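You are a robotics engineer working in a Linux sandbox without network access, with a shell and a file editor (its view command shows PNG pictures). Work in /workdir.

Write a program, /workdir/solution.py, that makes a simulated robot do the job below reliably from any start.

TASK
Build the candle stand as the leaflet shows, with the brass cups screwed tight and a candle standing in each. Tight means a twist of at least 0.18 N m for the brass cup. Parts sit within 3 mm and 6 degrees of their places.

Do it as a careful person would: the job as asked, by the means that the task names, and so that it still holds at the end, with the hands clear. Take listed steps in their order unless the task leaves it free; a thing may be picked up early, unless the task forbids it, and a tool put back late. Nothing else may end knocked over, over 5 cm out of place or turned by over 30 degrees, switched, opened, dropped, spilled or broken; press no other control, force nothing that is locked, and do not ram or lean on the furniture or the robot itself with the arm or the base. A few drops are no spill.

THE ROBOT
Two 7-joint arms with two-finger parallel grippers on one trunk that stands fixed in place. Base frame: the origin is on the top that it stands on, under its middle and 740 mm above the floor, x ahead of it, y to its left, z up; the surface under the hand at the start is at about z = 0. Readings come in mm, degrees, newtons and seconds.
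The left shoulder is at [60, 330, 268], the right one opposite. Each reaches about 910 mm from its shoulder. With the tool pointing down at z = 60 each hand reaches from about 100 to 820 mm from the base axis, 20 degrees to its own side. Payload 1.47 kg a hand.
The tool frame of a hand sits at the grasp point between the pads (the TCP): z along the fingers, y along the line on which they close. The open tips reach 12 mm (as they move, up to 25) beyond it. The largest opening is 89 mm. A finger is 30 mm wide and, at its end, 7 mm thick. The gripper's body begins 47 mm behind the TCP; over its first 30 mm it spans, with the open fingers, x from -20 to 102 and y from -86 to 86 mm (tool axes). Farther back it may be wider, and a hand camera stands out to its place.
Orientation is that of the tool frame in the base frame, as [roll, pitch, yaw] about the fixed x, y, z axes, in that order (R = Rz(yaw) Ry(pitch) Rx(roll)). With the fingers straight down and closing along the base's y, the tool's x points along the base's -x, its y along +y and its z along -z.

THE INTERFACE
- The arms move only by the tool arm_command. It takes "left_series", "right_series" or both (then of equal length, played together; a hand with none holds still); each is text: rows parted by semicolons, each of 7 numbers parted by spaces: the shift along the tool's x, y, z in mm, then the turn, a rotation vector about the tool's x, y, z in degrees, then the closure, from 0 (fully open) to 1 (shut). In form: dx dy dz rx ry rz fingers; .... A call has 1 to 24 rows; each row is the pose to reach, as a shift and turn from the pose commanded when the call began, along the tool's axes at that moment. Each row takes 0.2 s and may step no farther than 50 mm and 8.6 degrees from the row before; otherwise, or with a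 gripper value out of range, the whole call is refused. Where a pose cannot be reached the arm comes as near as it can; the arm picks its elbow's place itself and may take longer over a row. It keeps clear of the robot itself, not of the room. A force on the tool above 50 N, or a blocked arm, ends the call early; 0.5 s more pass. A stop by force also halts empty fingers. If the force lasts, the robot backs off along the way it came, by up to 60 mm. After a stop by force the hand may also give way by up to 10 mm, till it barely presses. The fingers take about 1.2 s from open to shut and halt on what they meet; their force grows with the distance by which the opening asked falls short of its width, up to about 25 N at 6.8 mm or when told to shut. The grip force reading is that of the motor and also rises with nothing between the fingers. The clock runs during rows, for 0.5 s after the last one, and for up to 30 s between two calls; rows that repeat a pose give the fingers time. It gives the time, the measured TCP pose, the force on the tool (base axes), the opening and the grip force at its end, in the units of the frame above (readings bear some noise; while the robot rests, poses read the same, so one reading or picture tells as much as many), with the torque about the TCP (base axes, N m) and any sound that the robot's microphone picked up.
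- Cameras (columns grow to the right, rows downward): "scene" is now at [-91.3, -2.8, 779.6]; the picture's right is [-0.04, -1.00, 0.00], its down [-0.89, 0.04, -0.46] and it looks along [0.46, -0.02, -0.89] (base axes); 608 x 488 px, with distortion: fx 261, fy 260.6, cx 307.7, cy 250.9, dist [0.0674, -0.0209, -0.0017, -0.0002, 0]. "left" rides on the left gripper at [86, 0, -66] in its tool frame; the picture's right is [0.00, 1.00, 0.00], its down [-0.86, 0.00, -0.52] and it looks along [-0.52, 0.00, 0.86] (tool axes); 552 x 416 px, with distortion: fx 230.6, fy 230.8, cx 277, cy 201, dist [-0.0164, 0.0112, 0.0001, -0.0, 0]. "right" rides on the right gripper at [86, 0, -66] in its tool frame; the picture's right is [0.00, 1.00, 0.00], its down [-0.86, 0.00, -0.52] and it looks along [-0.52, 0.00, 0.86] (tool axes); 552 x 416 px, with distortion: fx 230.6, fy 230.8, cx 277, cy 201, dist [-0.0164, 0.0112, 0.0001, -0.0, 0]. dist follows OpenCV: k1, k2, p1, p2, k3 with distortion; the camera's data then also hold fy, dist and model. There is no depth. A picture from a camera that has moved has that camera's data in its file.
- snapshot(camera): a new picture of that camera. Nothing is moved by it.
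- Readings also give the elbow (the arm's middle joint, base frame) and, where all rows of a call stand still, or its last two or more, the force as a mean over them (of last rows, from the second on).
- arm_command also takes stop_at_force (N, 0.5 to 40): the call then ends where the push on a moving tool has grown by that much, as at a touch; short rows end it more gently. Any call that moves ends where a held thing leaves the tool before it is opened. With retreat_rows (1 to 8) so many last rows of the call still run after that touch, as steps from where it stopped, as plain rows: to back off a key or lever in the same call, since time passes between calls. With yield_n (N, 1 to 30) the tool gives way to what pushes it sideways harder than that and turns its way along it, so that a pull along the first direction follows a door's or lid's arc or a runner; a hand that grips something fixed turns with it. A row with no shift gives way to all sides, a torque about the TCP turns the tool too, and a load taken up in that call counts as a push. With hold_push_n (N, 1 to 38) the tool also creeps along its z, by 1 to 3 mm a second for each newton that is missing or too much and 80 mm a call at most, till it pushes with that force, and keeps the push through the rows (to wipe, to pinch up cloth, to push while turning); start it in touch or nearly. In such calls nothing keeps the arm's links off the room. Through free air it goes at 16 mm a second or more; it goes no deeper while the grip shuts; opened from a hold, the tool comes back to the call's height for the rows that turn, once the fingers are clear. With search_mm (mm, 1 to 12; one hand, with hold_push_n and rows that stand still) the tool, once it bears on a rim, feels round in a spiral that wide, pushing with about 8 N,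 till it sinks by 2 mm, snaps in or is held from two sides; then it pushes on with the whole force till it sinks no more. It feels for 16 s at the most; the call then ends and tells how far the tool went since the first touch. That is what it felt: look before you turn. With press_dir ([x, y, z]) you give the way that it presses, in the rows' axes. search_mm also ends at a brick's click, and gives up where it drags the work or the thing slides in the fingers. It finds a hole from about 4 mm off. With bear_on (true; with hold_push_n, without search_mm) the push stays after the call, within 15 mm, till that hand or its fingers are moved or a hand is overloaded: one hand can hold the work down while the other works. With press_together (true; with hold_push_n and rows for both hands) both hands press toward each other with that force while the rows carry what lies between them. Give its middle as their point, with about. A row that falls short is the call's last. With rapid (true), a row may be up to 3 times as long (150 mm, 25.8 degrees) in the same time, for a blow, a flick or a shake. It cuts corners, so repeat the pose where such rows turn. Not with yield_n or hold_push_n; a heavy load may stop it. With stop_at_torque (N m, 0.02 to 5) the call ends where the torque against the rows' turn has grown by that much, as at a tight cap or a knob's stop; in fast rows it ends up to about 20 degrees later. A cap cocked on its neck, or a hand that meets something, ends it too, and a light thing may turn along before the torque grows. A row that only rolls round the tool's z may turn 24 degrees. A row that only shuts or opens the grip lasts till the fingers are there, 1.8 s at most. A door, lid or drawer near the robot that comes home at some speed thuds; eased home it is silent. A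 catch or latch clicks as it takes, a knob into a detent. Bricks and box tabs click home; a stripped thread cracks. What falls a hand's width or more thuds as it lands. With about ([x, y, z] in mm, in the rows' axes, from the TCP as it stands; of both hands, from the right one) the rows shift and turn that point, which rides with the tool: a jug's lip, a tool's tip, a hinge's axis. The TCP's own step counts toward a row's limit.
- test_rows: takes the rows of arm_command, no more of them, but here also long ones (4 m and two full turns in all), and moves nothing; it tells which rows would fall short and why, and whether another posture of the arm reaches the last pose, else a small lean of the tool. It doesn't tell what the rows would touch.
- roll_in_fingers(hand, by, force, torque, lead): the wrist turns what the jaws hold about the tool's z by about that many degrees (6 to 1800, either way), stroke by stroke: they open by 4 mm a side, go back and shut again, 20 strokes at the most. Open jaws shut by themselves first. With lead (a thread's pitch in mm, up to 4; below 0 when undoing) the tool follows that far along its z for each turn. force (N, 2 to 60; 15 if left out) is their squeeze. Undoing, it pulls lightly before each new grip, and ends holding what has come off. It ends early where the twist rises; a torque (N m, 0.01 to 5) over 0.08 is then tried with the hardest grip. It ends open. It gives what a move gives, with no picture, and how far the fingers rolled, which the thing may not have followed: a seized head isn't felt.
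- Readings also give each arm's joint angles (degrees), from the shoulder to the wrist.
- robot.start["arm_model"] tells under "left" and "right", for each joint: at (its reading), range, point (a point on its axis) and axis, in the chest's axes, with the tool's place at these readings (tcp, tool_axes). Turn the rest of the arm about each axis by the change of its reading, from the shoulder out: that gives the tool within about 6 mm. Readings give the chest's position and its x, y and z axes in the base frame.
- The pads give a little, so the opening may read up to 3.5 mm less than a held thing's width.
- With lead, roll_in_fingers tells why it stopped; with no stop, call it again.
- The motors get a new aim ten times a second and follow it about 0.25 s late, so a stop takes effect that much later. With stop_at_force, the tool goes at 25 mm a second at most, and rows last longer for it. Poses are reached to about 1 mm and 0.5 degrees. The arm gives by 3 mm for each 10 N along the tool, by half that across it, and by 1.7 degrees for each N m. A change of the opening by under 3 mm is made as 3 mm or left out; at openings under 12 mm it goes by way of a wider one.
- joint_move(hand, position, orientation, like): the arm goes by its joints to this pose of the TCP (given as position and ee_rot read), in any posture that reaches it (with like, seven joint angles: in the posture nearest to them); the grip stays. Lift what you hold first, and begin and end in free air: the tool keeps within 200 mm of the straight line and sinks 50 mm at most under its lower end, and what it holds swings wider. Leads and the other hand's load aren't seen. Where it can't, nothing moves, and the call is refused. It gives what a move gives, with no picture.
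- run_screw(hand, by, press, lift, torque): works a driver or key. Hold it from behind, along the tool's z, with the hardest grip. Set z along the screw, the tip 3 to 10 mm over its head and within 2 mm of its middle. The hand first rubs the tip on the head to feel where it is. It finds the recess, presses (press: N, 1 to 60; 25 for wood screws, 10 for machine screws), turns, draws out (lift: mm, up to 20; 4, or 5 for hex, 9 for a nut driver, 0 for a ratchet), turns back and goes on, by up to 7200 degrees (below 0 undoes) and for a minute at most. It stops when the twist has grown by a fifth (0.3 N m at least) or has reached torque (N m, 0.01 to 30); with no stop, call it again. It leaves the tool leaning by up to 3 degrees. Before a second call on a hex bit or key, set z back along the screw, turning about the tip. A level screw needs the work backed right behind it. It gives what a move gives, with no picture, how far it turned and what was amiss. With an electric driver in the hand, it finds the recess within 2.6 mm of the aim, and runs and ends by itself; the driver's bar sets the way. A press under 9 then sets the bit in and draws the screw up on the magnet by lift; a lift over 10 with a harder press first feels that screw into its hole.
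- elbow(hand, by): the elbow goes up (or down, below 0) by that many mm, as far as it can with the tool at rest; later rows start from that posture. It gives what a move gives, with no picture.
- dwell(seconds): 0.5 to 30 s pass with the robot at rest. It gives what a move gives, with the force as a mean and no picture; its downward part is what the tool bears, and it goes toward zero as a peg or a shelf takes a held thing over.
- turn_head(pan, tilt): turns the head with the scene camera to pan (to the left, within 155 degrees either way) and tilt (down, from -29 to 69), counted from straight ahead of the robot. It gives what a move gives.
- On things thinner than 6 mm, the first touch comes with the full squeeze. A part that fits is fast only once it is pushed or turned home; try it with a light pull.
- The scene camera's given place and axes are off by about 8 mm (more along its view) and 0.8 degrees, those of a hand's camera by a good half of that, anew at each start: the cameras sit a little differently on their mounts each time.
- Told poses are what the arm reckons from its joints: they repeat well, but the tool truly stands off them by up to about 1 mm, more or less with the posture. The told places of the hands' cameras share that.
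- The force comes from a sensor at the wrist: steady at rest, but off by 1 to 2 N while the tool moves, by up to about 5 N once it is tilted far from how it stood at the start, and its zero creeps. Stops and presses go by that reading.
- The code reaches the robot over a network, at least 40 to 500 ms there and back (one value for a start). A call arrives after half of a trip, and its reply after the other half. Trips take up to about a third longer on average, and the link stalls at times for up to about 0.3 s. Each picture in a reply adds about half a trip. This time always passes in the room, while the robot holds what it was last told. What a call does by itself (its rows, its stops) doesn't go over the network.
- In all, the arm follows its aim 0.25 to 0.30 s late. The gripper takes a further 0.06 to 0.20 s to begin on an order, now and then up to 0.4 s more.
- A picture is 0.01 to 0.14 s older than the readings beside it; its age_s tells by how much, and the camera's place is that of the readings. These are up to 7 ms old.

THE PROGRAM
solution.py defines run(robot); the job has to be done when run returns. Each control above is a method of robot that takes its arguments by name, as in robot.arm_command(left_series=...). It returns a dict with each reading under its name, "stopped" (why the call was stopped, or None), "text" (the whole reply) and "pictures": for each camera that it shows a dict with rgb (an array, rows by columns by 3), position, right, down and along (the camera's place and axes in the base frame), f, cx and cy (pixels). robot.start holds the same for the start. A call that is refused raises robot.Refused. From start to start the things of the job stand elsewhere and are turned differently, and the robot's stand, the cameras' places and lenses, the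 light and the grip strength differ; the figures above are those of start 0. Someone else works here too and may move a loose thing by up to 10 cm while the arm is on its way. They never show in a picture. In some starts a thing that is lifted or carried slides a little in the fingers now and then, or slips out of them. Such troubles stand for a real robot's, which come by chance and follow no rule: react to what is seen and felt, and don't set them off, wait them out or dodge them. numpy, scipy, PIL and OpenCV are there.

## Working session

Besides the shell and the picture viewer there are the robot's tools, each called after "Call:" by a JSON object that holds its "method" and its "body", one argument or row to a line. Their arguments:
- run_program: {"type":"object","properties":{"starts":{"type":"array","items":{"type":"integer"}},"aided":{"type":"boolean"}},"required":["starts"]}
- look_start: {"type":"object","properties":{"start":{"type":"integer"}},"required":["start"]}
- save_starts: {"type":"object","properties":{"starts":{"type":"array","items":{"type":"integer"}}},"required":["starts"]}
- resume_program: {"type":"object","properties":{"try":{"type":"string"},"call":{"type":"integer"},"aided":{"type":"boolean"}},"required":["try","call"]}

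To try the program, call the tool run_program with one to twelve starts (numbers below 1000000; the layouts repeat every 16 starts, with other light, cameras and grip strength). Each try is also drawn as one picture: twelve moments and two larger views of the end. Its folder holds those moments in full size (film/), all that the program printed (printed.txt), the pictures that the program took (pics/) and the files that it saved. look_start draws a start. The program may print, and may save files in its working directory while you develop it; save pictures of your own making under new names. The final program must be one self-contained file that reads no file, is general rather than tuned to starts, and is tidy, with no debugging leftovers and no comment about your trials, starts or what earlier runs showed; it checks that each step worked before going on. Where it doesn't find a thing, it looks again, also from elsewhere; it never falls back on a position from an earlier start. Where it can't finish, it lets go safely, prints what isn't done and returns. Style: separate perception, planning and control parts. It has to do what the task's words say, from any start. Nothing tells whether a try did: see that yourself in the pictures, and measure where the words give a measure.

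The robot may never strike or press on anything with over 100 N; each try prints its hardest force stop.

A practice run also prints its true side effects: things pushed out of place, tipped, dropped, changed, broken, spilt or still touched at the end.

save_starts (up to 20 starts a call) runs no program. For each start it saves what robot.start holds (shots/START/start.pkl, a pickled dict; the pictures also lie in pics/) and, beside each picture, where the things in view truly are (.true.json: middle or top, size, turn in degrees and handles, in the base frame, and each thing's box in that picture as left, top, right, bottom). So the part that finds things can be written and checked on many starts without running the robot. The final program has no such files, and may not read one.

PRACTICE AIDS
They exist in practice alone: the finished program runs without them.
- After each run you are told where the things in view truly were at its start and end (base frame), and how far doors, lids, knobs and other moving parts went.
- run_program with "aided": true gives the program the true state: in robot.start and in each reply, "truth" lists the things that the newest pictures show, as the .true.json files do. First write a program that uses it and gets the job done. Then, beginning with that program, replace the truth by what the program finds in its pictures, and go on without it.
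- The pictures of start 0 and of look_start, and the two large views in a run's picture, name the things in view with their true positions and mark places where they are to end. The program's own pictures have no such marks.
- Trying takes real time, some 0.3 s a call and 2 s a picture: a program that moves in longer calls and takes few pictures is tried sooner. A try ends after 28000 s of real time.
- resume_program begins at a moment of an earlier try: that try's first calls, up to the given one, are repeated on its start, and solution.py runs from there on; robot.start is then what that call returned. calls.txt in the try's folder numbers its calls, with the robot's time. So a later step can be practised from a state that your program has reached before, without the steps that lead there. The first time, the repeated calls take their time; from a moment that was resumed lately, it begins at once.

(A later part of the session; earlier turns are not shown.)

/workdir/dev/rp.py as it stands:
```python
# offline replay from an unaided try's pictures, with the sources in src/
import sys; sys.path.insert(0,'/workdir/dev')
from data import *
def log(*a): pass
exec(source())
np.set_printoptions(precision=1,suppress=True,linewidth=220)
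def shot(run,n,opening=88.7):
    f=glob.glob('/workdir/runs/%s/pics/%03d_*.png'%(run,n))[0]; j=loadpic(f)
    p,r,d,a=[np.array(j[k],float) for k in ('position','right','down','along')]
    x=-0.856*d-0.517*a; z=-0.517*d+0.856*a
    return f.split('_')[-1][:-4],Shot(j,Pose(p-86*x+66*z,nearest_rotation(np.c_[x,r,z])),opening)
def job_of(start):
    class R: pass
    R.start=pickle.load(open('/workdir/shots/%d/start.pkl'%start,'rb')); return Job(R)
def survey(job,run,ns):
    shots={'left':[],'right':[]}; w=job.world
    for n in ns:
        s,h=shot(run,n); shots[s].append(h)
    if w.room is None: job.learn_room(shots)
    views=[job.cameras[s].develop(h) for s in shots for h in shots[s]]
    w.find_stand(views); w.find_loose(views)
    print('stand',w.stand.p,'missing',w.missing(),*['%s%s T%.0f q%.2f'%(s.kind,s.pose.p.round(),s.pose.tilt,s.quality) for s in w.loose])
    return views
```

```bash
cd /workdir; cat src/c_detect.py; cat dev/hook.py
```

```text
# Redness and yellowness of each paint against the green board, and their spread across and along the
# direction in which the colour of the light shifts them. Pine is paler where it shines and deeper in its shade.
PAINTS = [
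    ('board', (0.0, 0.01), 0.035, 0.09), ('table', (0.36, 0.38), 0.04, 0.07), ('grey', (0.15, 0.02), 0.04, 0.10),
    ('pine', (0.54, 0.59), 0.06, 0.09), ('pine', (0.51, 0.45), 0.03, 0.06), ('pine', (0.65, 0.80), 0.045, 0.11),
    ('brass', (0.44, 1.05), 0.14, 0.20), ('red', (0.88, 0.49), 0.11, 0.11), ('dark', (0.40, 0.20), 0.06, 0.07),
]
LIGHT_AXES = np.array([[0.8, 0.6], [-0.6, 0.8]], np.float32)


def board_tint(views):
    """The colour in which a camera shows the board, the greenest large thing in its pictures."""
    colours = np.vstack([v.colour[v.blind == 0][::7] for v in views])
    colours = colours[colours[:, 0] > np.percentile(colours[:, 0], 20), 1:]
    across = colours @ LIGHT_AXES[:, 0]
    return np.median(colours[across < np.percentile(across, 6) + 0.035], axis=0)


def classify(view, tint):
    """Gives a view its paints: for each, the likelihood that a pixel has it."""
    chroma = cv2.GaussianBlur(view.colour, (0, 0), 0.6)[..., 1:] - tint
    across, along = cv2.split(chroma.astype(np.float32) @ LIGHT_AXES)
    fits = {}
    for name, mean, narrow, wide in PAINTS:
        a, b = map(float, np.array(mean) @ LIGHT_AXES)
        away = ((across - a) / narrow) ** 2 + ((along - b) / wide) ** 2
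        fits[name] = np.maximum((1 + away / 5) ** -3.5, fits.get(name, 0))
    total = sum(fits.values()) + 1e-3
    view.paint = {name: value / total for name, value in fits.items()}


CELL = 4.0
GRID = np.stack(np.meshgrid(np.arange(-200, 900, CELL), np.arange(-860, 760, CELL), indexing='ij'), -1)


def top_view(view, image, z):
    """An image laid on the ground plan at heights z, and the cells that the view shows."""
    points = np.dstack([GRID, np.broadcast_to(z, GRID.shape[:2])])
    pixels = view.project(points)
    steep = np.linalg.norm(GRID - view.camera.p[:2], axis=2) < 2.4 * (view.camera.p[2] - z)
    seen = view.shows(pixels) & steep & (view.camera.local(points)[..., 2] > 20)
    return sample(image, pixels) * seen, seen.astype(np.float32)


def fused_top_view(views, paints, z):
    """For each cell, the sum over the views of the likelihood of these paints, and the number of views."""
    layers = [top_view(v, sum(v.paint[name] for name in paints), z) for v in views]
    return sum(cover for cover, _ in layers), sum(seen for _, seen in layers)


def annulus(inner, outer):
    n = int(outer / CELL)
    r = np.hypot(*np.mgrid[-n:n + 1, -n:n + 1]) * CELL
    kernel = ((r >= inner) & (r <= outer)).astype(np.float32)
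    return kernel / kernel.sum()


def peaks(score, least, apart):
    """The cells of the ground plan where a score peaks, best first."""
    found = []
    cells = np.argwhere((score >= cv2.dilate(score, np.ones((3, 3)))) & (score > least))
    for i, j in sorted(cells, key=lambda c: -score[c[0], c[1]]):
        if all(np.linalg.norm(GRID[i, j] - GRID[other]) > apart for other in found):
            found.append((i, j))
    return found


def blob_score(view, paint, heights):
    """For each cell of the ground plan, how much it shows a patch of this paint about as large as a bead."""
    cover, seen = top_view(view, view.paint[paint], heights)
    core, ring = annulus(0, 17), annulus(32, 42)
    around = cv2.filter2D(cover, -1, ring) / (cv2.filter2D(seen, -1, ring) + 0.05)
    return cv2.filter2D(cover, -1, core) - around


def upright_candles(views):
    """Places on the ground plan where a candle stands."""
    layers = [fused_top_view(views, ['red'], z) for z in (40.0, 60.0, 80.0, 100.0, 116.0)]
    shares = [cover / np.maximum(seen, 1) for cover, seen in layers]
    score = cv2.GaussianBlur(np.prod(shares, axis=0) ** 0.2, (0, 0), 1.3)
    return [GRID[cell] for cell in peaks(score, 0.4, 35)]


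def inside_rectangle(frame, half, xy):
    local = (np.asarray(xy)[..., :2] - frame.p[:2]) @ frame.R[:2, :2]
    return (half - np.abs(local)).min(-1)


@dataclass
class Board:
    """The work board: its middle and its half sizes; and the stand, on whose base things can lie too."""
    pose: Pose
    half: np.ndarray
    stand: Pose = None

    def inside(self, xy):
        """How far within the board's edge these places lie; below 0 outside."""
        return inside_rectangle(self.pose, self.half, xy)

    def on_base(self, xy, margin=0.0):
        return bool(self.stand) & (inside_rectangle(self.stand or Pose(), BASE_HALF, xy) > margin)

    def ground(self, xy, margin=0.0):
        """The height of the table, the board or the base at these places, were the edges that much further in."""
        return np.where(self.on_base(xy, margin), (self.stand or Pose()).p[2], BOARD_TOP * (self.inside(xy) > margin))

    def resting(self, shape, xy, R=np.eye(3)):
        """The pose in which a shape at this place and turn touches the ground."""
        points = shape.cloud @ R.T
        heights = self.stand.p[2] if self.on_base(xy) else BOARD_TOP * (self.inside(points[:, :2] + xy[:2]) > 0)
        return Pose([xy[0], xy[1], np.max(heights - points[:, 2])], R)


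def largest_patch(mask):
    count, labels, stats, _ = cv2.connectedComponentsWithStats(mask.astype(np.uint8))
    if count < 2:
        return np.zeros((0, 2), np.float32)
    return GRID[labels == 1 + stats[1:, cv2.CC_STAT_AREA].argmax()].astype(np.float32)


def rectangle(points, z):
    """The smallest rectangle round some places: its frame, with x along the long side, and its half sizes."""
    centre, size, angle = cv2.minAreaRect(points)
    return Pose([*centre, z], turn(Z * (angle + 90 * (size[1] > size[0])))), np.sort(size)[::-1] / 2 + CELL / 3


def find_board(views):
    cover, seen = fused_top_view(views, ['board'], BOARD_TOP)
    green = cv2.morphologyEx((cover > 0.35 * seen + 0.2).astype(np.uint8), cv2.MORPH_OPEN, np.ones((3, 3)))
    patch = largest_patch(green)
    return Board(*rectangle(patch, BOARD_TOP)) if len(patch) > 2000 else None


@dataclass
class Room:
    """What stands round the table: walls at its far and right edges, and the leaflet leaning back."""
    far: float
    right: float
    left: float
    leaflet: tuple      # x of its front foot, and the y that it spans


def find_room(views, board):
    """Takes whatever does not look like the table or the board for a wall or the leaflet."""
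    layers = [top_view(v, v.paint['board'] + v.paint['table'], 0.0)[0] for v in views]
    bare = np.max([cv2.GaussianBlur(layer, (0, 0), 1.0) for layer in layers], axis=0) > 0.6
    bare = cv2.morphologyEx(bare.astype(np.uint8), cv2.MORPH_OPEN, np.ones((5, 5))) | (board.inside(GRID) > -8)
    shown = np.max([top_view(v, v.paint['board'], 0.0)[1] for v in views], axis=0) > 0
    patch = largest_patch(bare)
    xs, ys = GRID[:, 0, 0], GRID[0, :, 1]
    beside = patch[np.abs(patch[:, 0] - board.pose.p[0]) < 150]
    far, right, left = np.percentile(patch[:, 0], 99.7), *np.percentile(beside[:, 1], [0.3, 99.7])
    beyond = (bare == 0) & (xs > board.pose.p[0])[:, None]
    front = np.where(beyond.any(0), xs[beyond.argmax(0)], xs[-1])
    covered = shown & (bare == 0)
    deep = np.array([covered[(xs >= x) & (xs < x + 110), j].mean() > 0.9 for j, x in enumerate(front)])
    near = deep & (front < far - 120) & (ys > right + 60) & (ys < left - 60)
    closed = cv2.morphologyEx(near[None].astype(np.uint8), cv2.MORPH_CLOSE, np.ones((1, 9)))[0]
    runs = [list(run) for on, run in itertools.groupby(range(len(ys)), lambda j: closed[j]) if on]
    span = max(runs, key=len, default=[])
    if len(span) < 25:
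        return Room(far, right, left, (far, 0.0, 0.0))
    return Room(far, right, left, (np.percentile(front[span], 15) - CELL, ys[span[0]], ys[span[-1]]))


def paint_share(targets, pose):
    """How much of a shape's picture has its paint."""
    total = count = 0.0
    for view, shape in targets:
        inner = pose.apply(np.vstack([piece.mean(0) + (piece[::3] - piece.mean(0)) * k
                                      for piece in shape.pieces for k in (0.45, 0.8)]))
        pixels = view.project(inner)
        seen = view.shows(pixels)
        total += sample(view.paint[shape.paint], pixels[None])[0, seen].sum()
        count += seen.sum()
    return total / max(count, 20)


BORE_LEANS = np.array([turn(Z * heading) @ turn(Y * lean)
                       for lean in range(1, 79, 2) for heading in np.arange(0, 360, 120 / lean)])


def bore_direction(view, centre):
    """The direction from a ball's middle to the darkest spot on it, and how much darker than its rim that spot is."""
    frames = swing(Z, unit(view.camera.p - centre)) @ BORE_LEANS
    pixels = view.project(centre + lathe((2.5, 17.1), (6.8, 17.8))[::5] @ frames.transpose(0, 2, 1))
    light = sample(view.colour[..., 0], pixels)
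    depth = (np.sort(light[:, 8:], 1)[:, 2] - light[:, :8].mean(1)) * view.shows(pixels[:, :8]).all(1)
    return frames[depth.argmax(), :, 2], float(depth.max())


def facing_bore(views, pose):
    """A ball's pose, turned if its bore is not where the views should show it; and whether they show it well."""
    way, depth, view = max(((*bore_direction(view, pose.p), view) for view in views), key=lambda spot: spot[1])
    shown = depth > max(0.25, 0.17 * view.scale(pose.p))
    if not shown:
        way, toward = pose.axis, unit(views[0].camera.p - pose.p)
        plain = abs(toward @ way) > max(0.37, 0.45 / views[0].scale(pose.p))
        if plain and views[0].shows(views[0].project(pose.p + way * np.sign(toward @ way) * 17)):
            way = unit(np.cross(toward, np.cross(way, toward)))
    full = shown and angle_between(way, view.camera.p - pose.p) < 66
    way = way * np.sign(way @ pose.axis + 1e-6)
    if angle_between(way, pose.axis) > (10 if full else 14):
        pose = Pose(pose.p, swing(pose.axis, way) @ pose.R)
    return pose, full


@dataclass(eq=False)
class Sighting:
    kind: str
    pose: Pose
    quality: float


def rated_fit(targets, start, freedom, prior=None):
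    """Fits a body and rates the fit by its edges and its paint."""
    pose, support = fit(targets, start, freedom, prior)
    return pose, support * min(1.0, paint_share(targets, pose) / 0.6)


def fit_part(views, kind, start, freedom, prior=None):
    """Fits a part and rates the fit. A ball's outline tells little of its axis, so that is taken from its bore."""
    shape, prior = SHAPES[kind], prior or start
    if kind == 'ball' and freedom[3:].any():
        shifts, outline = freedom * np.repeat([[1], [0]], 3, axis=0), Shape(shape.paint, shape.pieces)
        start, shown = facing_bore(views, fit([(view, outline) for view in views], start, shifts, prior)[0])
        freedom, prior = freedom if shown else shifts, Pose(prior.p, start.R)
    return rated_fit([(view, shape) for view in views], start, freedom, prior)


def appraise(views, kind, start, freedom, prior=None):
    pose, quality = fit_part(views, kind, start, freedom, prior)
    axis = -pose.axis if SHAPES[kind].two_way and pose.axis[2] < 0 else pose.axis
    return Sighting(kind, Pose(pose.p, swing(Z, axis)), quality)


def distinct(sightings):
    """The best of each group of sightings that share a place."""
    kept = []
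    for s in sorted(sightings, key=lambda s: -s.quality):
        if all(np.linalg.norm(s.pose.p - other.pose.p) > 25 for other in kept):
            kept.append(s)
    return kept


def centred(view, shape, pose, reach):
    """A pose moved over the ground, by up to about reach mm, to where the contour fits best; and how well."""
    shift, votes = best_shift(view, shape, pose, max(3.0, reach * view.scale(pose.p)))
    return Pose(view.at_height(view.project(pose.p) + shift, pose.p[2]), pose.R), votes


def leaning_axes(kind):
    """Directions in which a part's axis may come to rest."""
    leans = {'knob': (38, 70, 105, 180), 'cup': (50, 80, 104, 180), 'disc': (24, 90)}[kind]
    return [turn(Z * heading) @ turn(Y * lean) @ Z for lean in leans
            for heading in (range(0, 360, 30) if lean < 180 else (0,))]


def examine_upright(views, kind, xy, board):
    """The best fit of a part that stands upright at about xy; near an edge, on either side of it."""
    shape, grounds = SHAPES[kind], {float(board.ground(xy, margin)) for margin in (-20, 0, 20)}
    starts = [centred(views[0], shape, Pose([*xy[:2], z + shape.height / 2]), 14)[0] for z in grounds]
    return max((appraise(views, kind, start, leeway(10, 0.5, 0)) for start in starts), key=lambda s: s.quality)


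def examine(views, kind, xy, board):
    """The pose of a loose part of this kind at about xy: upright if that explains the views, else leaning."""
    shape, view = SHAPES[kind], views[0]
    upright = examine_upright(views, kind, xy, board)
    if kind == 'ball' or upright.quality > 0.8:
        starts = [upright.pose]
    else:
        tries = [centred(view, shape, board.resting(shape, xy, swing(Z, axis)), 14) for axis in leaning_axes(kind)]
        starts = [pose for pose, _ in sorted(tries, key=lambda t: -t[1])[:3]] + [upright.pose]
    leaning = max((appraise(views, kind, s, leeway(10, 2.0, 15), board.resting(shape, s.p, s.R)) for s in starts),
                  key=lambda s: s.quality)
    if leaning.pose.tilt > 9 and leaning.quality > upright.quality + (-0.02 if kind == 'ball' else 0.05):
        return leaning
    return upright


def find_parts(views, board, wanted, kinds, look=examine):
    """The loose parts of these kinds that the views show at the places that wanted(xy) accepts."""
    found, heights = [], 22 + BASE_HEIGHT * board.on_base(GRID, -10)
    for paint in sorted({SHAPES[kind].paint for kind in kinds}):
        scores = np.array([blob_score(view, paint, heights) for view in views])
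        for cell in peaks(np.sort(scores, axis=0)[-2:].mean(0), 0.3, 30):
            if not wanted(GRID[cell]):
                continue
            merit = scores[(slice(None),) + cell]
            order = np.argsort([-m * np.sqrt(v.scale([*GRID[cell], 22])) for m, v in zip(merit, views)])
            clear = [views[k] for k in order[:3] if merit[k] > 0.5 * merit[order[0]]]
            best = max((look(clear, kind, GRID[cell], board) for kind in SHAPES if SHAPES[kind].paint == paint),
                       key=lambda s: s.quality)
            if best.quality > 0.45 and best.kind in kinds:
                found.append(best)
    return distinct(found)


RACKED_CANDLE = Shape('red', [np.maximum(SHAPES['candle'].cloud, (-np.inf, -np.inf, RACK_DEPTH - 58))])


def examine_candle(views, near):
    """A candle that stands at about this pose; a rack may hide its foot."""
    pose, quality = rated_fit([(view, RACKED_CANDLE) for view in views], near, leeway(5, 0.3, 0))
    return Sighting('candle', pose, quality)


def standing_candles(views, board, rack):
    """The upright candles; until the rack's place is known, they are all taken to be in it."""
    def foot(xy):
        return RACK_TOP - RACK_DEPTH if rack is None or inside_rectangle(rack, RACK_HALF, xy) > 0 else board.ground(xy)

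    return [examine_candle(views, Pose([*xy, foot(xy) + SHAPES['candle'].height / 2])) for xy in upright_candles(views)]


def lying_candles(views, board):
    shape = SHAPES['candle']
    cover, seen = fused_top_view(views, ['red'], BOARD_TOP + shape.radius)
    count, labels = cv2.connectedComponents((cover > 0.4 * seen + 0.1).astype(np.uint8))
    found = []
    for patch in (GRID[labels == k].astype(np.float32) for k in range(1, count)):
        if len(patch) > 60:
            frame, _ = rectangle(patch, 0.0)
            starts = [board.resting(shape, frame.p, swing(Z, end * frame.R[:, 0])) for end in (1, -1)]
            fits = [appraise(views, 'candle', start, leeway(10, 2, 5, 10)) for start in starts]
            found.append(max(fits, key=lambda s: s.quality))
    return [s for s in found if s.quality > 0.45]


def find_held(view, tool, kind, expected):
    """How a part lies in the fingers, given how it should lie (both in tool axes); and how well that fits.

    One picture tells little of the distance, and of a candle's nothing. So the part is taken to be at the expected
    height unless the picture is explained clearly better by its having slid between the pads. A cup's short way down
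    to its thread is judged by that height, so there a slight rise, which is no way to slide, is not believed.
    """
    view, shape, start = view.unshaded(), SHAPES[kind], tool @ expected
    (x, y, _), still = tool.R.T, np.zeros(3)

    def fitted(guess, doubtful_way, along, across, lean):
        way = unit(doubtful_way - y * (doubtful_way @ y))
        freedom = np.array([[*way * along, *still], [*np.cross(way, y) * across, *still], [*y * 0.3, *still],
                            [*still, *y * lean], [*still, *x * (2 if kind == 'ball' else 0.5)]]).T
        return fit_part([view], kind, guess, freedom, start)

    def merit(found):
        pose, quality = found
        return quality - 0.012 * np.linalg.norm(pose.p - start.p) - 0.003 * angle_between(pose.axis, start.axis)

    best = fitted(start, Z, 0.15, 2, 3)
    if merit(best) < 0.88:
        slides = [slide for slide in block(range(-12, 13, 3), (0,), range(-12, 13, 3)) if np.linalg.norm(slide) < 13]
        guesses = [Pose(start.p + tool.R @ slide, turn(y * lean) @ start.R)
                   for slide in slides for lean in ((0,) if kind == 'ball' else (0, -10, 10, -22, 22, -40, 40))]
        guesses.sort(key=lambda guess: -merit((guess, best_shift(view, shape, guess, 3.0)[1])))
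        sight, depth = start.p - view.camera.p, 0.3 if kind == 'candle' else 3
        slid = max((fitted(guess, sight, depth, 3, 10) for guess in guesses[:6]), key=merit)
        best = slid if merit(slid) > merit(best) + 0.03 else best
    pose, quality = best
    if kind == 'cup' and 0 < pose.p[2] - start.p[2] < 4:
        pose = Pose([*pose.p[:2], start.p[2]], pose.R)
    return tool.inverse() @ pose, quality


def rod_shape(rod, foot):
    length = ROD_LENGTHS[rod]
    return Shape('steel', [lathe((3.9, foot), (3.9, length - 2), (2.3, length)) + X * ROD_SPOTS[rod]])


def base_target(view, pose):
    """The base's outline, less its glossy sides where they mirror the board toward this camera."""
    eye, half = pose.local(view.camera.p), BASE_HALF
    mirrors = []
    for k in (0, 1):
        if -5 < abs(eye[k]) - half[k] < 0.55 * eye[2]:
            spans = [(-half[0], half[0]), (-half[1], half[1])]
            spans[k] = np.sign(eye[k]) * (half[k] + np.array([-4, 4]))
            mirrors.append(pose.apply(block(*spans, (0, -BASE_HEIGHT))))
    return view.without(mirrors), BASE


def rough_base(views):
    """The frame of the stand, roughly, from the dark patch that its base makes."""
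    height = BOARD_TOP + BASE_HEIGHT
    cover, seen = fused_top_view(views, ['dark'], height)
    dark = cv2.morphologyEx((cover > 0.45 * seen + 0.1).astype(np.uint8), cv2.MORPH_OPEN, np.ones((3, 3)))
    patch = largest_patch(cv2.morphologyEx(dark, cv2.MORPH_CLOSE, np.ones((9, 9))))
    if len(patch) < 500:
        return None
    return fit([(view, BASE) for view in views], rectangle(patch, height)[0], leeway(20, 2, 0.5, 8),
               reaches=(12, 9, 6, 4))[0]


import time as _time, pickle as _pickle, traceback as _tb
np.set_printoptions(precision=1, suppress=True, linewidth=250)
_L = dict(f=None, job=None, n=2, t0=_time.time(), shots=[], calls=0, sb=[])
def log(*a):
    if _L['f'] is None: _L['f'] = open('log.txt', 'w', buffering=1)
    t = _L['job'].link.readings['clock'] if _L['job'] else 0
    if a[0] == 'SETBACK': _L['sb'].append('%.0f %s' % (t, str(a[1])[:60]))
    print('%.0f' % t, *a, file=_L['f'])
def log_call(link, control, args):
    _L['calls'] += 1
    r = link.readings; side = args.get('hand') or [k for k in args if k.endswith('_series')][0].split('_')[0]
    extra = [l[:170] for l in r['text'].split('\n') if not l.startswith(('left_', 'right_', 'clock', 'chest', 'head', 'left joints', 'right joints', 'truth'))]
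    opts = {k: v for k, v in args.items() if k not in ('hand', 'position', 'orientation', 'like', 'press_dir') and not k.endswith('_series')}
    log('  .', _L['calls'], control[:5], side[0], r[side + '_position'], 'w', r[side + '_width'], 'F', r[side + '_ft_force'], 'q', np.round(r[side + '_joint angles']).astype(int), opts or '', *extra)
def log_shot(hand, reply):
    _L['n'] += 1; _L['calls'] += 1
    job = _L['job']; ld = job.load
    truth = [(t['name'], t['centre'], t['yaw'], t['tilt']) for t in reply.get('truth', [])]
    pic = {k: v for k, v in reply['pictures'][hand.side].items() if k != 'rgb'}
    w = job.world
    _L['shots'].append(dict(n=_L['n'], side=hand.side, pic=pic, tool=(hand.pose.p, hand.pose.R), w=hand.opening, truth=truth,
        load=ld and (ld.kind, ld.grip.p, ld.grip.R), stand=w.stand and (w.stand.p, w.stand.R), seated=[w.seats.index(s) for s in w.seated],
        loose=[(s.kind, s.pose.p, s.pose.R) for s in w.loose], clock=job.link.readings['clock'], rider=w.rider))
    near = [t for t in truth if np.linalg.norm(np.array(t[1][:2]) - hand.pose.p[:2]) < 40 or t[0].endswith('base')]
    log('  pic', _L['n'], hand.side[0], *['%s%s y%.0f T%s' % (t[0].split()[-1], [int(v) for v in t[1]], t[2], t[3]) for t in near])
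    _dump()
def _dump():
    job = _L['job']; w = job.world
    _pickle.dump(dict(shots=_L['shots'], cams={s: (c.mount, c.tint) for s, c in job.cameras.items()},
        board=w.board and (w.board.pose.p, w.board.pose.R, w.board.half), room=w.room and (w.room.far, w.room.right, w.room.left, w.room.leaflet), rack=w.rack and (w.rack.p, w.rack.R)), open('shots.pkl', 'wb'))
def log_world(w):
    log('WORLD stand', w.stand.p, 'tilt %.1f' % w.stand.tilt, 'missing', w.missing(), *['%s%s T%.0f q%.2f' % (s.kind, s.pose.p.round().astype(int), s.pose.tilt, s.quality) for s in w.loose])
def log_begin(job):
    _L['job'] = job
def log_end(job):
    _dump()
    print('t %.0f wall %.0f cpu %.0f' % (job.link.readings['clock'], _time.time() - _L['t0'], _time.process_time()), *_L['sb'][:16], sep='|')
class _Abort(Exception): pass
_log0, _run0 = log, run
def log(*a):
    _log0(*a)
    if _L['job'] and (len(_L['sb']) > _L.get('most', 12) or _L['job'].link.readings['clock'] > _L.get('until', 1400) or sum('tight' in s for s in _L['sb']) > 1): raise _Abort()
def run(robot):
    try: _run0(robot)
    except _Abort:
        print('ABORTED'); log_end(_L['job'])
```

```bash
cd /workdir; grep -h " test " runs/*/log.txt | cut -d' ' -f2- | cut -c1-120 | sort | uniq -c | sort -rn | head -20; grep -rn "fall short" dev/*.py src_01*/f_control.py | head; cat dev/data.py; cat dev/truth.py
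```

```text
   2623 test every row is in reach
      2 test right hand would fall short: row 2 (row 2: the arm would meet the robot's body; short by 29.0 mm and 0.0 degrees; n
      2 test right hand would fall short: row 1, 2 (row 1: the arm would meet the robot's body; short by 17.0 mm and 0.0 degrees
      2 test right hand would fall short: row 1, 2 (row 1: the arm would meet the robot's body; short by 13.0 mm and 0.0 degrees
      2 test left hand would fall short: row 1, 2 (row 1: the arm would meet the robot's body; short by 15.0 mm and 0.0 degrees;
      1 test left hand would fall short: row 2 (row 2: the arm would meet the robot's body; short by 6.0 mm and 0.0 degrees; no 
      1 test left hand would fall short: row 1, 2 (row 1: the arm would meet the robot's body; short by 78.0 mm and 0.0 degrees;
      1 test left hand would fall short: row 1, 2 (row 1: the arm would meet the robot's body; short by 22.0 mm and 0.0 degrees;
      1 test left hand would fall short: row 1, 2 (row 1: the arm would meet the robot's body; short by 18.0 mm and 0.0 degrees;
      1 test left hand would fall short: row 1, 2 (row 1: the arm would meet the robot's body; short by 17.0 mm and 0.0 degrees;
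      1 test left hand would fall short: row 1, 2 (row 1: the arm would meet the robot's body; short by 13.0 mm and 0.0 degrees;
      1 test left hand would fall short: row 1, 2 (row 1: the arm would meet the robot's body; short by 12.0 mm and 0.0 degrees;
      1 test left hand would fall short: row 1, 2 (row 1: the arm would meet the other arm; short by 138.0 mm and 0.0 degrees; n
      1 test left hand would fall short: row 1, 2 (row 1: the arm would meet the other arm; short by 138.0 mm and 0.0 degrees; a
      1 test left hand would fall short: row 1, 2 (row 1: the arm would meet the other arm; short by 106.0 mm and 0.0 degrees; a
dev/final_018.py:1783:        return f'{self.side} hand would fall short' not in reply
dev/final_021.py:1787:        return f'{self.side} hand would fall short' not in reply
dev/final_025.py:1792:        return f'{self.side} hand would fall short' not in reply
dev/final_026.py:1794:        return f'{self.side} hand would fall short' not in reply
dev/solution_007.py:1571:        return f'{self.side} hand would fall short' not in reply
dev/t4.py:64:            print(xy,yaw,b.r.test_rows(left_series=b.txt(rows))['text'].replace('left hand would fall short:',''))
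src_013/f_control.py:73:        return f'{self.side} hand would fall short' not in reply
src_014/f_control.py:73:        return f'{self.side} hand would fall short' not in reply
src_016/f_control.py:73:        return f'{self.side} hand would fall short' not in reply
src_017/f_control.py:73:        return f'{self.side} hand would fall short' not in reply
import sys, glob, json, pickle, time, numpy as np, cv2, os
np.set_printoptions(precision=2,suppress=True,linewidth=220)
def source(parts=None):
    fs=sorted(glob.glob('/workdir/src/*.py'))
    return ''.join(open(f).read() for f in fs if parts is None or os.path.basename(f)[0] in parts)
def loadpic(f):
    j=json.load(open(f[:-4]+'.json')); j['rgb']=cv2.imread(f)[:,:,::-1].copy(); return j
KIND={'pine knob':'knob','white ball':'ball','grey disc':'disc','brass cup':'cup','red candle':'candle','candle stand base':'stand'}
S6=(0,1,2,3,5,7,8,9,11,12,13,15)
def run6(s):
    L=pickle.load(open(f'/workdir/runs/006_start{s}/log.pkl','rb'))
    fs=sorted(glob.glob(f'/workdir/runs/006_start{s}/pics/*.png'))[3:]
    out=[]; truth={}
    for e,f in zip(L,fs):
        pic=dict(e[1]); pic['rgb']=cv2.imread(f)[:,:,::-1].copy()
        out.append(dict(cam=e[0],pic=pic,tcp=e[3:5] if len(e)>3 else None,w=e[5] if len(e)>3 else None))
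        for t in e[2]:
            if t['name'] in KIND: truth[(t['name'],tuple(t['centre']))]=dict(t,kind=KIND[t['name']])
    return out,list(truth.values())
import json,sys,pickle
def things(s):
    out={}
    for cam in ('scene','right','left'):
        for t in json.load(open(f'/workdir/shots/{s}/pics/000_{cam}.true.json'))['things']:
            out[(t['name'],tuple(t['centre']))]=t
    return sorted(out.values(),key=lambda t:t['name'])
if __name__=='__main__':
  for s in map(int,sys.argv[1:]):
    d=pickle.load(open(f'/workdir/shots/{s}/start.pkl','rb'))
    print('== start',s,'L',d['left_position'],d['left_ee_rot'],'R',d['right_position'],d['right_ee_rot'])
    T=things(s)
    for n in sorted(set(t['name'] for t in T)):
        print('  ',n[-10:], ' | '.join(f"{t['centre'][0]:.0f},{t['centre'][1]:.0f},{t['centre'][2]:.0f}"+(f" T{t['tilt']}" if t['tilt'] else '')+(f" y{t['yaw']:.0f} {t['size']}" if 'stand' in n else '') for t in T if t['name']==n))
```

```bash
cd /workdir; cat runs/028_start217/printed.txt; grep -v "^[0-9]*   \. " runs/028_start217/log.txt | cut -c1-220 | head -90; ls dev
```

```text
Giving up: no knob was found that a hand can take.
Not done: the knob on the middle rod.
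Not done: the ball on the outer rod.
Not done: the ball on the outer rod.
Not done: the disc on the middle rod.
Not done: the ball on the middle rod.
Not done: the disc on the middle rod.
Not done: the cup on the outer rod.
Not done: the cup on the outer rod.
Not done: the cup on the middle rod.
Not done: the candle on the outer rod.
Not done: the candle on the outer rod.
Not done: the candle on the middle rod.
t 517 wall 682 cpu 107|184 the knob is not where it was|264 the right hand cannot get at the knob that way|264 no knob was found that a hand can take|346 the right hand cannot get at the knob that way|346 no knob was found that a hand can take|427 the right hand cannot get at the knob that way|427 no knob was found that a hand can take|507 the right hand cannot get at the knob that way|507 no knob was found that a hand can take
8   pic 3 r base[167, -23, 83] y110 T0 cup[484, -53, 27] y-10 T0
10   pic 4 r base[167, -23, 83] y110 T0
13   pic 5 r base[167, -23, 83] y110 T0 candle[454, -335, 68] y-90 T0
16   pic 6 r base[167, -23, 83] y110 T0
19   pic 7 r base[167, -23, 83] y110 T0
25   pic 8 r base[167, -23, 83] y110 T0
30   pic 9 l base[167, -23, 83] y110 T0
34   pic 10 l base[167, -23, 83] y110 T0
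36   pic 11 l base[167, -23, 83] y110 T0
39   pic 12 l base[167, -23, 83] y110 T0
42   pic 13 l base[167, -23, 83] y110 T0
48   pic 14 l base[167, -23, 83] y110 T0
51 mounts [-3.  -1.1 -0.1 -0.2  0.2 -0.1] [ 1.6 -5.9  1.  -0.4  0.3  0.1]
51 find_stand [0.88] [168.  -22.9  37.4] 0.1
51 rod-check knob on the outer rod q 0.00 h 0.8
51   best q 0.50 None
51 WORLD stand [168.  -22.9  37. ] tilt 0.0 missing [] knob[306 312  26] T0 q0.99 knob[324 -21  26] T0 q0.99 knob[ 43 233  17] T0 q0.88 ball[ 337 -228   27] T0 q1.00 ball[ 599 -302   17] T80 q0.97 ball[ 165 -418   27] T0
68 test every row is in reach
68 LEVEL [168.  -22.9  37. ] [180.  -22.9  37. ] right
70   pic 15 r base[167, -23, 83] y110 T0
70 track [-0.2 -0.   0. ] [-0.2  0.2  0. ] sup 0.81 0.89 rod [167.6 -22.7  37. ]
86   pic 16 r base[180, -23, 83] y92 T0
86 track [0.  0.6 0. ] [-0.2  0.2  0. ] sup 0.85 0.89 rod [179.6 -22.2  37. ]
86 FETCH knob [323.8 -21.2  25.8] tilt 0 left cost 1.4 lean 0 pitch 0 [0.  0.  9.6] 
98 test every row is in reach
98   pic 17 l base[180, -23, 83] y92 T0 knob[324, -20, 26] y-158 T0 board[335, -44, 15] y-90 T0
98 refit knob [323.9 -20.9  25.8] [ 0.   0.4 -0. ] tilt 0/0 e 0.98 q 0.99
101   pic 18 l base[180, -23, 83] y92 T0 knob[324, -20, 26] y-158 T0 board[335, -44, 15] y-90 T0
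101 refit knob [323.6 -20.1  25.8] [-0.3  0.7  0. ] tilt 0/0 e 0.86 q 0.84
114 test every row is in reach
114   pic 19 l base[180, -23, 83] y92 T0 knob[184, -122, 220] y-173 T1
114 held knob [ 1.9 -0.4  8.2] [ 2.  -0.4 -1.5] pitch 0.1/0.7 q 0.81 at [ 183.8 -123.6  221.6] w 35.9 35.9
114 track [ 0.1 -1.   0. ] [-0.  0.  0.] sup 0.89 0.82 rod [ 182.2 -123.2   37. ]
118   pic 20 l base[180, -23, 83] y92 T0 knob[182, -122, 157] y-173 T1
118 held knob [ 1.5 -0.6  8.2] [-0.4 -0.2 -0. ] pitch 0.7/0.8 q 0.80 at [ 181.7 -123.1  158. ] w 35.9 35.9
118 track [0.1 0.3 0. ] [-0.1  0.   0. ] sup 0.86 0.80 rod [ 182.1 -123.    37. ]
124 engage 5.2
124   pic 21 l base[180, -23, 83] y92 T0 knob[182, -122, 127] y-173 T0
124 held knob [ 1.7 -0.2  8.2] [ 0.2  0.4 -0. ] pitch 0.8/0.9 q 0.73 at [ 181.8 -123.2  127.8] w 35.9 35.9
124 track [-0. -1.  0.] [ 0.1 -0.   0. ] sup 0.89 0.94 rod [ 182.3 -124.    37. ]
124 off [0.8 0.5]
129 lower: rest 0.0 of 63.0 False
132   pic 22 l base[180, -23, 83] y92 T0 knob[182, -123, 54] y179 T0
132 track [-0.3  0.3  0. ] [-0.1 -0.   0. ] sup 0.79 0.73 rod [ 182.1 -123.7   37. ]
132 rod-check knob on the outer rod q 0.72 h 0.1
132   best q 0.72 0.06824746082162278
132 SEATED knob on the outer rod 0.1
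134 FETCH knob [306.1 311.7  26.1] tilt 0 left cost 4.9 lean 0 pitch 0 [0.  0.  9.6] 
140 test every row is in reach
140   pic 23 l base[180, -23, 83] y92 T0 knob[306, 312, 26] y-172 T0
140 refit knob [306.  312.2  26.1] [-0.   0.4  0. ] tilt 0/0 e 0.99 q 1.00
143   pic 24 l base[180, -23, 83] y92 T0 knob[306, 312, 26] y-172 T0
143 refit knob [306.1 311.5  26.2] [ 0.  -0.7  0. ] tilt 0/0 e 0.89 q 0.88
154 test every row is in reach
154   pic 25 l base[180, -23, 83] y92 T0 knob[177, 76, 220] y129 T0
154 held knob [ 1.7 -0.7  8.3] [ 1.5 -0.7 -1.3] pitch 0.2/0.4 q 0.76 at [177.4  75.1 221.5] w 35.9 35.9
154 track [ 0.5 -0.2  0. ] [-0.   0.1  0. ] sup 0.80 0.81 rod [177.4  76.1  37. ]
158   pic 26 l base[180, -23, 83] y92 T0 knob[177, 77, 157] y129 T1
158 held knob [ 2.1 -0.4  8.2] [ 0.4  0.3 -0. ] pitch 0.4/0.3 q 0.72 at [177.2  76.2 158.5] w 35.9 35.9
158 track [-0.3 -0.   0. ] [-0.1  0.1  0. ] sup 0.77 0.82 rod [177.3  76.2  37. ]
164 engage 5.2
164   pic 27 l base[180, -23, 83] y92 T0 knob[177, 78, 127] y129 T1
164 held knob [ 1.5 -0.1  8.2] [-0.6  0.2 -0.1] pitch 0.3/0.6 q 0.67 at [177.   76.3 127.9] w 35.9 35.9
164 track [-0.1 -0.4  0. ] [ 0.  -0.1  0. ] sup 0.84 0.90 rod [177.5  75.8  37. ]
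164 off [0.6 0.5]
169 lower: rest 0.1 of 63.0 False
172   pic 28 l base[180, -23, 83] y92 T0 knob[176, 78, 54] y124 T0
172 track [0.1 0.4 0. ] [-0.2  0.2  0. ] sup 0.72 0.73 rod [176.8  76.4  37. ]
172 rod-check knob on the outer rod q 0.77 h 1.4
172   best q 0.77 1.3589907376906603
172 SEATED knob on the outer rod 1.4
174 FETCH knob [ 43.2 232.7  17.2] tilt 0 left cost 17.9 lean 38 pitch 38 [ 4.8  0.  13.4] 
179 test every row is in reach
181   pic 29 l base[180, -23, 83] y92 T0 knob[43, 233, 17] y-5 T0
181 refit knob [ 42.8 230.8  17.2] [-0.4 -1.8 -0. ] tilt 0/0 e 0.61 q 0.42
184   pic 30 l base[180, -23, 83] y92 T0 knob[43, 233, 17] y-5 T0
184 refit knob [ 42.1 227.9  17.2] [-0.7 -3.   0. ] tilt 0/0 e 0.36 q 0.27
184 SETBACK the knob is not where it was
186   pic 31 l base[180, -23, 83] y92 T0 knob[43, 233, 17] y-5 T0
186   best q 0.50 None
198   pic 32 r base[180, -23, 83] y92 T0 cup[484, -53, 27] y-10 T0
201   pic 33 r base[180, -23, 83] y92 T0
203   pic 34 r base[180, -23, 83] y92 T0 candle[454, -335, 68] y-90 T0
207   pic 35 r base[180, -23, 83] y92 T0
209   pic 36 r base[180, -23, 83] y92 T0
215   pic 37 r base[180, -23, 83] y92 T0
220   pic 38 l base[180, -23, 83] y92 T0
223   pic 39 l base[180, -23, 83] y92 T0
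226   pic 40 l base[180, -23, 83] y92 T0
230   pic 41 l base[180, -23, 83] y92 T0
ba0.py
build.py
c1.py
c2.py
c3.py
c4.py
c5.py
c5.sh
c6.py
c7.py
c7.sh
chroma.pkl
data.py
ed.py
eng.py
eng2.py
ev.pkl
f1.py
f2.py
f3.py
f4.py
f5.py
f6.py
f7.py
fh1.py
fh2.py
final_018.py
final_021.py
final_025.py
final_026.py
g1.py
h1.py
h10.py
h2.py
h3.py
h4.py
h5.py
h6.py
h7.py
h8.py
h9.py
h9_013.pkl
h9_016.pkl
h9a.txt
h9b.txt
he.pkl
hook.py
k1.py
k2.py
k3.py
kin0.py
lg.sh
lib0.py
lib1.py
lv.sh
m1.py
mont.py
mont2.py
n1.py
n1_0.pkl
n1_1.pkl
o1.py
ov0.py
ov1.py
p1.py
p2.py
p3.py
p4.py
q1.py
r.py
rp.py
s1.py
s2.py
s3.py
s4.py
s5.py
s6.py
scene_a.png
scene_b.png
scene_c.png
scene_d.png
solution_007.py
t1.py
t2.py
t3.py
t4.py
t5.py
trace.py
truth.py
v.png
v1.png
v2.png
v3.png
v4.png
v5.png
v6.png
v7.png
w217.pkl
x1.py
x2.py
x_drop.py
x_low.py
x_self.py
y1.py
y2.py
y2_0.pkl
y2_1.pkl
y2a.txt
y2b.txt
y3.py
y4.py
y5.py
y6.py
y7.py
y8.py
y9.py
z1.py
```

```bash
cd /workdir; grep -A2 "test .* hand would fall short" runs/01[3-9]*/log.txt runs/02*/log.txt | cut -c1-230 | head -40; cat dev/z1.py | head -3; cat dev/y8.py | head -50; cat dev/y9.py | head -50; cat dev/s6.py | head -60
```

```text
runs/013_start27/log.txt:275 test right hand would fall short: row 2 (row 2: the arm would meet the robot's body; short by 29.0 mm and 0.0 degrees; no clear posture reaches the last pose from here; it does with the tool turned by 
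runs/013_start27/log.txt-275 SETBACK the right hand cannot get at the ball that way
runs/013_start27/log.txt-275 FETCH ball [ 175.9 -340.9   19.3] tilt 81 left cost 39.8 lean 32 pitch 68 [ 0.   0.  15.2] False
--
runs/013_start27/log.txt:284 test left hand would fall short: row 1, 2 (row 1: the arm would meet the robot's body; short by 15.0 mm and 0.0 degrees; another posture of the arm reaches the last pose)
runs/013_start27/log.txt-284 SETBACK the left hand cannot get at the ball that way
runs/013_start27/log.txt-284 FETCH ball [ 175.9 -340.9   19.3] tilt 81 left cost 46.1 lean 9 pitch 90 [ 0.   0.  15.2] False
--
runs/013_start27/log.txt:291 test left hand would fall short: row 1, 2 (row 1: the arm would meet the robot's body; short by 22.0 mm and 0.0 degrees; another posture of the arm reaches the last pose)
runs/013_start27/log.txt-291 SETBACK the left hand cannot get at the ball that way
runs/013_start27/log.txt-291 FETCH ball [ 175.9 -340.9   19.3] tilt 81 left cost 51.9 lean 9 pitch 90 [-0.   0.  20.1] False
--
runs/014_start43/log.txt:298 test right hand would fall short: row 2 (row 2: the arm would meet the robot's body; short by 29.0 mm and 0.0 degrees; no clear posture reaches the last pose from here; it does with the tool turned by 
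runs/014_start43/log.txt-298 SETBACK the right hand cannot get at the ball that way
runs/014_start43/log.txt-298 FETCH ball [ 176.5 -340.    18.9] tilt 77 left cost 43.3 lean 36 pitch 68 [-4.   0.  12.7] False
--
runs/014_start43/log.txt:308 test left hand would fall short: row 1, 2 (row 1: the arm would meet the robot's body; short by 18.0 mm and 0.0 degrees; another posture of the arm reaches the last pose)
runs/014_start43/log.txt-308 SETBACK the left hand cannot get at the ball that way
runs/014_start43/log.txt-308 FETCH ball [ 176.5 -340.    18.9] tilt 77 left cost 49.4 lean 13 pitch 90 [ 0.   0.  16.7] False
--
runs/014_start43/log.txt:311 test left hand would fall short: row 1, 2 (row 1: the arm would meet the other arm; short by 138.0 mm and 0.0 degrees; no clear posture reaches the last pose from here)
runs/014_start43/log.txt-311 SETBACK the left hand cannot get at the ball that way
runs/014_start43/log.txt-311 FETCH ball [ 176.5 -340.    18.9] tilt 77 left cost 56.2 lean 13 pitch 90 [ 0.   0.  16.7] False
--
runs/014_start43/log.txt:317 test left hand would fall short: row 1, 2 (row 1: the arm would meet the other arm; short by 138.0 mm and 0.0 degrees; another posture of the arm reaches the last pose)
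runs/014_start43/log.txt-317 SETBACK the left hand cannot get at the ball that way
runs/014_start43/log.txt-317 FETCH ball [ 176.5 -340.    18.9] tilt 77 left cost 62.2 lean 32 pitch 75 [ 4.   0.  18.7] False
--
runs/014_start43/log.txt:326 test left hand would fall short: row 2 (row 2: the arm would meet the robot's body; short by 6.0 mm and 0.0 degrees; no clear posture reaches the last pose from here; it does with the tool turned by [-
runs/014_start43/log.txt-326 SETBACK the left hand cannot get at the ball that way
runs/014_start43/log.txt-326 FETCH ball [ 176.5 -340.    18.9] tilt 77 left cost 73.5 lean 15 pitch 90 [-0.   0.  20.1] False
--
runs/014_start43/log.txt:401 test left hand would fall short: row 1, 2 (row 1: the arm would meet the robot's body; short by 78.0 mm and 0.0 degrees; no clear posture reaches the last pose from here; it does with the tool turned b
runs/014_start43/log.txt-401 SETBACK the left hand cannot get at the ball that way
runs/014_start43/log.txt-401 FETCH ball [ 176.7 -340.1   19.2] tilt 78 left cost 48.8 lean 12 pitch 90 [ 0.   0.  16.7] False
--
runs/016_start21/log.txt:693 test left hand would fall short: row 1, 2 (row 1: the arm would meet the robot's body; short by 12.0 mm and 0.0 degrees; another posture of the arm reaches the last pose)
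runs/016_start21/log.txt-693 SETBACK the left hand cannot get at the cup that way
runs/016_start21/log.txt-693 FETCH cup [151.4 294.8  19.9] tilt 104 left cost 45.3 lean 38 pitch 114 [-0.   0.6 17.6] rough
--
from rp import *
def w217():
    job=job_of(217); w=job.world
from r import *
import r
r.VERB=False
ev=pickle.load(open('ev.pkl','rb')); rng=np.random.default_rng(0); Ds={}
groups={'knob table near':[], 'knob board near':[], 'knob far':[], 'cup':[], 'candle':[], 'table':[]}
def chroma(v,tint): return cv2.GaussianBlur(v.colour,(0,0),0.6)[...,1:]-tint
def inside(v,shape,pose):
    m=np.zeros(v.blind.shape,np.uint8)
    for p in shape.pieces: cv2.fillConvexPoly(m,cv2.convexHull(np.clip(v.project(pose.apply(p)),-3000,3000).round().astype(np.int32)),1)
    return (cv2.erode(m,np.ones((7,7),np.uint8))>0)&(v.blind==0)
for x in ev:
    if x['kind'] not in('knob','cup') or x['tilt'] or x['off']>4: continue
    g='cup' if x['kind']=='cup' else 'knob far' if x['dist']>190 else 'knob table near' if x['table'] else 'knob board near'
    if g!='knob table near' and rng.random()>0.3: continue
    D=Ds.get(x['run']) or Ds.setdefault(x['run'],load_run(x['run'])); s=D['by'][x['n']]; w=world_of(D,s); cam=D['cam'][s['side']]
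    v=cam.develop(shot_of(D,s),x['true']); c=chroma(v,cam.tint)
    m=inside(v,SHAPES[x['kind']],w.loose[x['k']].pose)
    if m.sum()>20: groups[g].append(c[m][rng.integers(m.sum(),size=300)])
    m=v.paint['table']>0.3
    if m.sum()>20: groups['table'].append(c[m][rng.integers(m.sum(),size=100)])
    for p in w.loose:
        if p.kind=='candle' and v.camera.local(p.pose.p)[2]>80:
            m=inside(v,RACKED_CANDLE,p.pose)
            if m.sum()>50: groups['candle'].append(c[m][rng.integers(m.sum(),size=200)])
ims=[]
for g,l in groups.items():
    P=np.vstack(l); H=np.histogram2d(P[:,1],P[:,0],bins=125,range=((-0.1,1.9),(-0.1,1.9)))[0]
    im=cv2.resize(cv2.applyColorMap((np.sqrt(H/H.max())*255).astype(np.uint8),cv2.COLORMAP_INFERNO),(500,500),interpolation=cv2.INTER_NEAREST)
    for name,(mean,a,b) in PAINTS.items():
        c=tuple(int((m+0.1)*250) for m in mean); cv2.ellipse(im,c,(int(a*250*1.5),int(b*250*1.5)),np.degrees(np.arctan2(-0.6,0.8)),0,360,(0,255,0)); cv2.putText(im,name,c,0,0.4,(255,255,255))
    cv2.putText(im,g+' %d'%len(l),(250,14),0,0.5,(0,255,255)); ims.append(im); print(g,np.percentile(P,[10,50,90],axis=0).ravel())
pickle.dump(groups,open('chroma.pkl','wb'))
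grid(ims,3)
from r import *
import r
r.VERB=False
ev=pickle.load(open('ev.pkl','rb')); rng=np.random.default_rng(0); Ds={}
NEW=list(PAINTS); OLD=[p for k,p in enumerate(NEW) if k not in (4,5)]
import collections
res=collections.defaultdict(list)
for x in ev:
    if x['tilt'] and x['kind']!='ball' or x['off']>5: continue
    grp=(x['kind'],'shallow' if x['elev']<45 else 'near' if x['dist']<190 else 'far','table' if x['table'] else 'board')
    if grp[1]!='shallow' and not (x['kind']=='knob' and x['table']) and rng.random()>0.25: continue
    D=Ds.get(x['run']) or Ds.setdefault(x['run'],load_run(x['run'])); s=D['by'][x['n']]; w=world_of(D,s); cam=D['cam'][s['side']]
    part=w.loose[x['k']]; row=[]
    for paints,rises in ((OLD,(0.15,)),(NEW,(0.15,1.0,-1))):
        PAINTS[:]=paints
        v=w.clear_of_stand(cam.develop(shot_of(D,s),part.pose.p),part.pose.p)
        for rise in rises:
            lean=8 if part.kind=='ball' else 0
            start=part.pose
            if rise<0:
                shift,_=best_shift(v,SHAPES[part.kind],start,6.0); start=start.shifted(v.camera.R[:,:2]@shift/v.scale(start.p)); rise=1.0
            seen=appraise([v],part.kind,start,leeway(5,rise,lean),part.pose)
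            e=fit([(v.unshaded(),SHAPES[part.kind])],seen.pose,leeway(0.1,0,0),reaches=(1.5,))[1]
            row.append((seen.quality,e,np.linalg.norm((seen.pose.p-x['true'])[:2]),abs(seen.pose.p[2]-x['true'][2])))
    res[grp].append(row)
    if x['run'][:3]=='028' and grp[2]=='table': print(x['n'],np.array(row))
for g in sorted(res):
    a=np.array(res[g]); print(*g,len(a))
    for k,name in enumerate(('old','paint','rise1','shift+rise1')):
        print('   %-12s q min %.2f med %.2f | e min %.2f med %.2f | dxy med %.1f max %.1f | dz med %.1f max %.1f'%(name,a[:,k,0].min(),np.median(a[:,k,0]),a[:,k,1].min(),np.median(a[:,k,1]),np.median(a[:,k,2]),a[:,k,2].max(),np.median(a[:,k,3]),a[:,k,3].max()))
import pickle,sys,collections,re
sys.path.insert(0,'/workdir')
from solution import *
from scipy.optimize import differential_evolution
np.set_printoptions(precision=1,suppress=True,linewidth=200)
rows,hov=pickle.load(open('/tmp/self_rows.pkl','rb'))
tests=[rows[i:i+15] for i in range(0,len(rows),15)]
data=[]
for t in tests:
    b=[r for r in t if r['first']]
    if b and 'body' not in b[0]['why']: t=[r for r in t if not r['bad'] and not r['after']]
    for r in t:
        if r['after']: continue
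        f=min(ARM_FEET.values(),key=lambda f:np.linalg.norm(r['p']-f))
        if np.linalg.norm((r['p']-f)[:2])<230: data.append((r['p']-f,r['R'],r['first'],np.sign(f[1])))
P=np.array([d[0] for d in data]); R=np.array([d[1] for d in data]); bad=np.array([d[2] for d in data])
print(len(P),bad.sum())
mid,half=hand_boxes(58)
def gaps(B):
    loc=(B[None,:,:3]-P[:,None])@R
    return (box_distance(loc[:,:,None]-mid,half).min(2)-B[:,3]).min(1)
def loss(g): return np.clip(g[bad],0,None).sum()+np.clip(-g[~bad],0,None).sum()/3
def model(v): return np.array([[v[0],0,v[1],v[2]],[v[3],0,v[4],v[5]],[0,0,v[6],v[7]],[0,0,230,v[8]],[0,0,290,v[8]]])
from scipy.optimize import minimize
best=None
for x0 in ([10,70,80,-20,70,80,150,68,62],[0,40,85,0,110,80,180,65,62],[20,90,66,-30,90,66,130,70,60]):
    r=minimize(lambda v:loss(gaps(model(v))),x0,method='Powell',options=dict(maxfev=500,xtol=0.5))
    g=gaps(model(r.x)); print(r.fun,r.x,'bad gaps',np.sort(g[bad])[[0,5,-20,-10,-5,-3,-2,-1]],'ok gaps',np.sort(g[~bad])[[0,2,5,10,20,50]])
```

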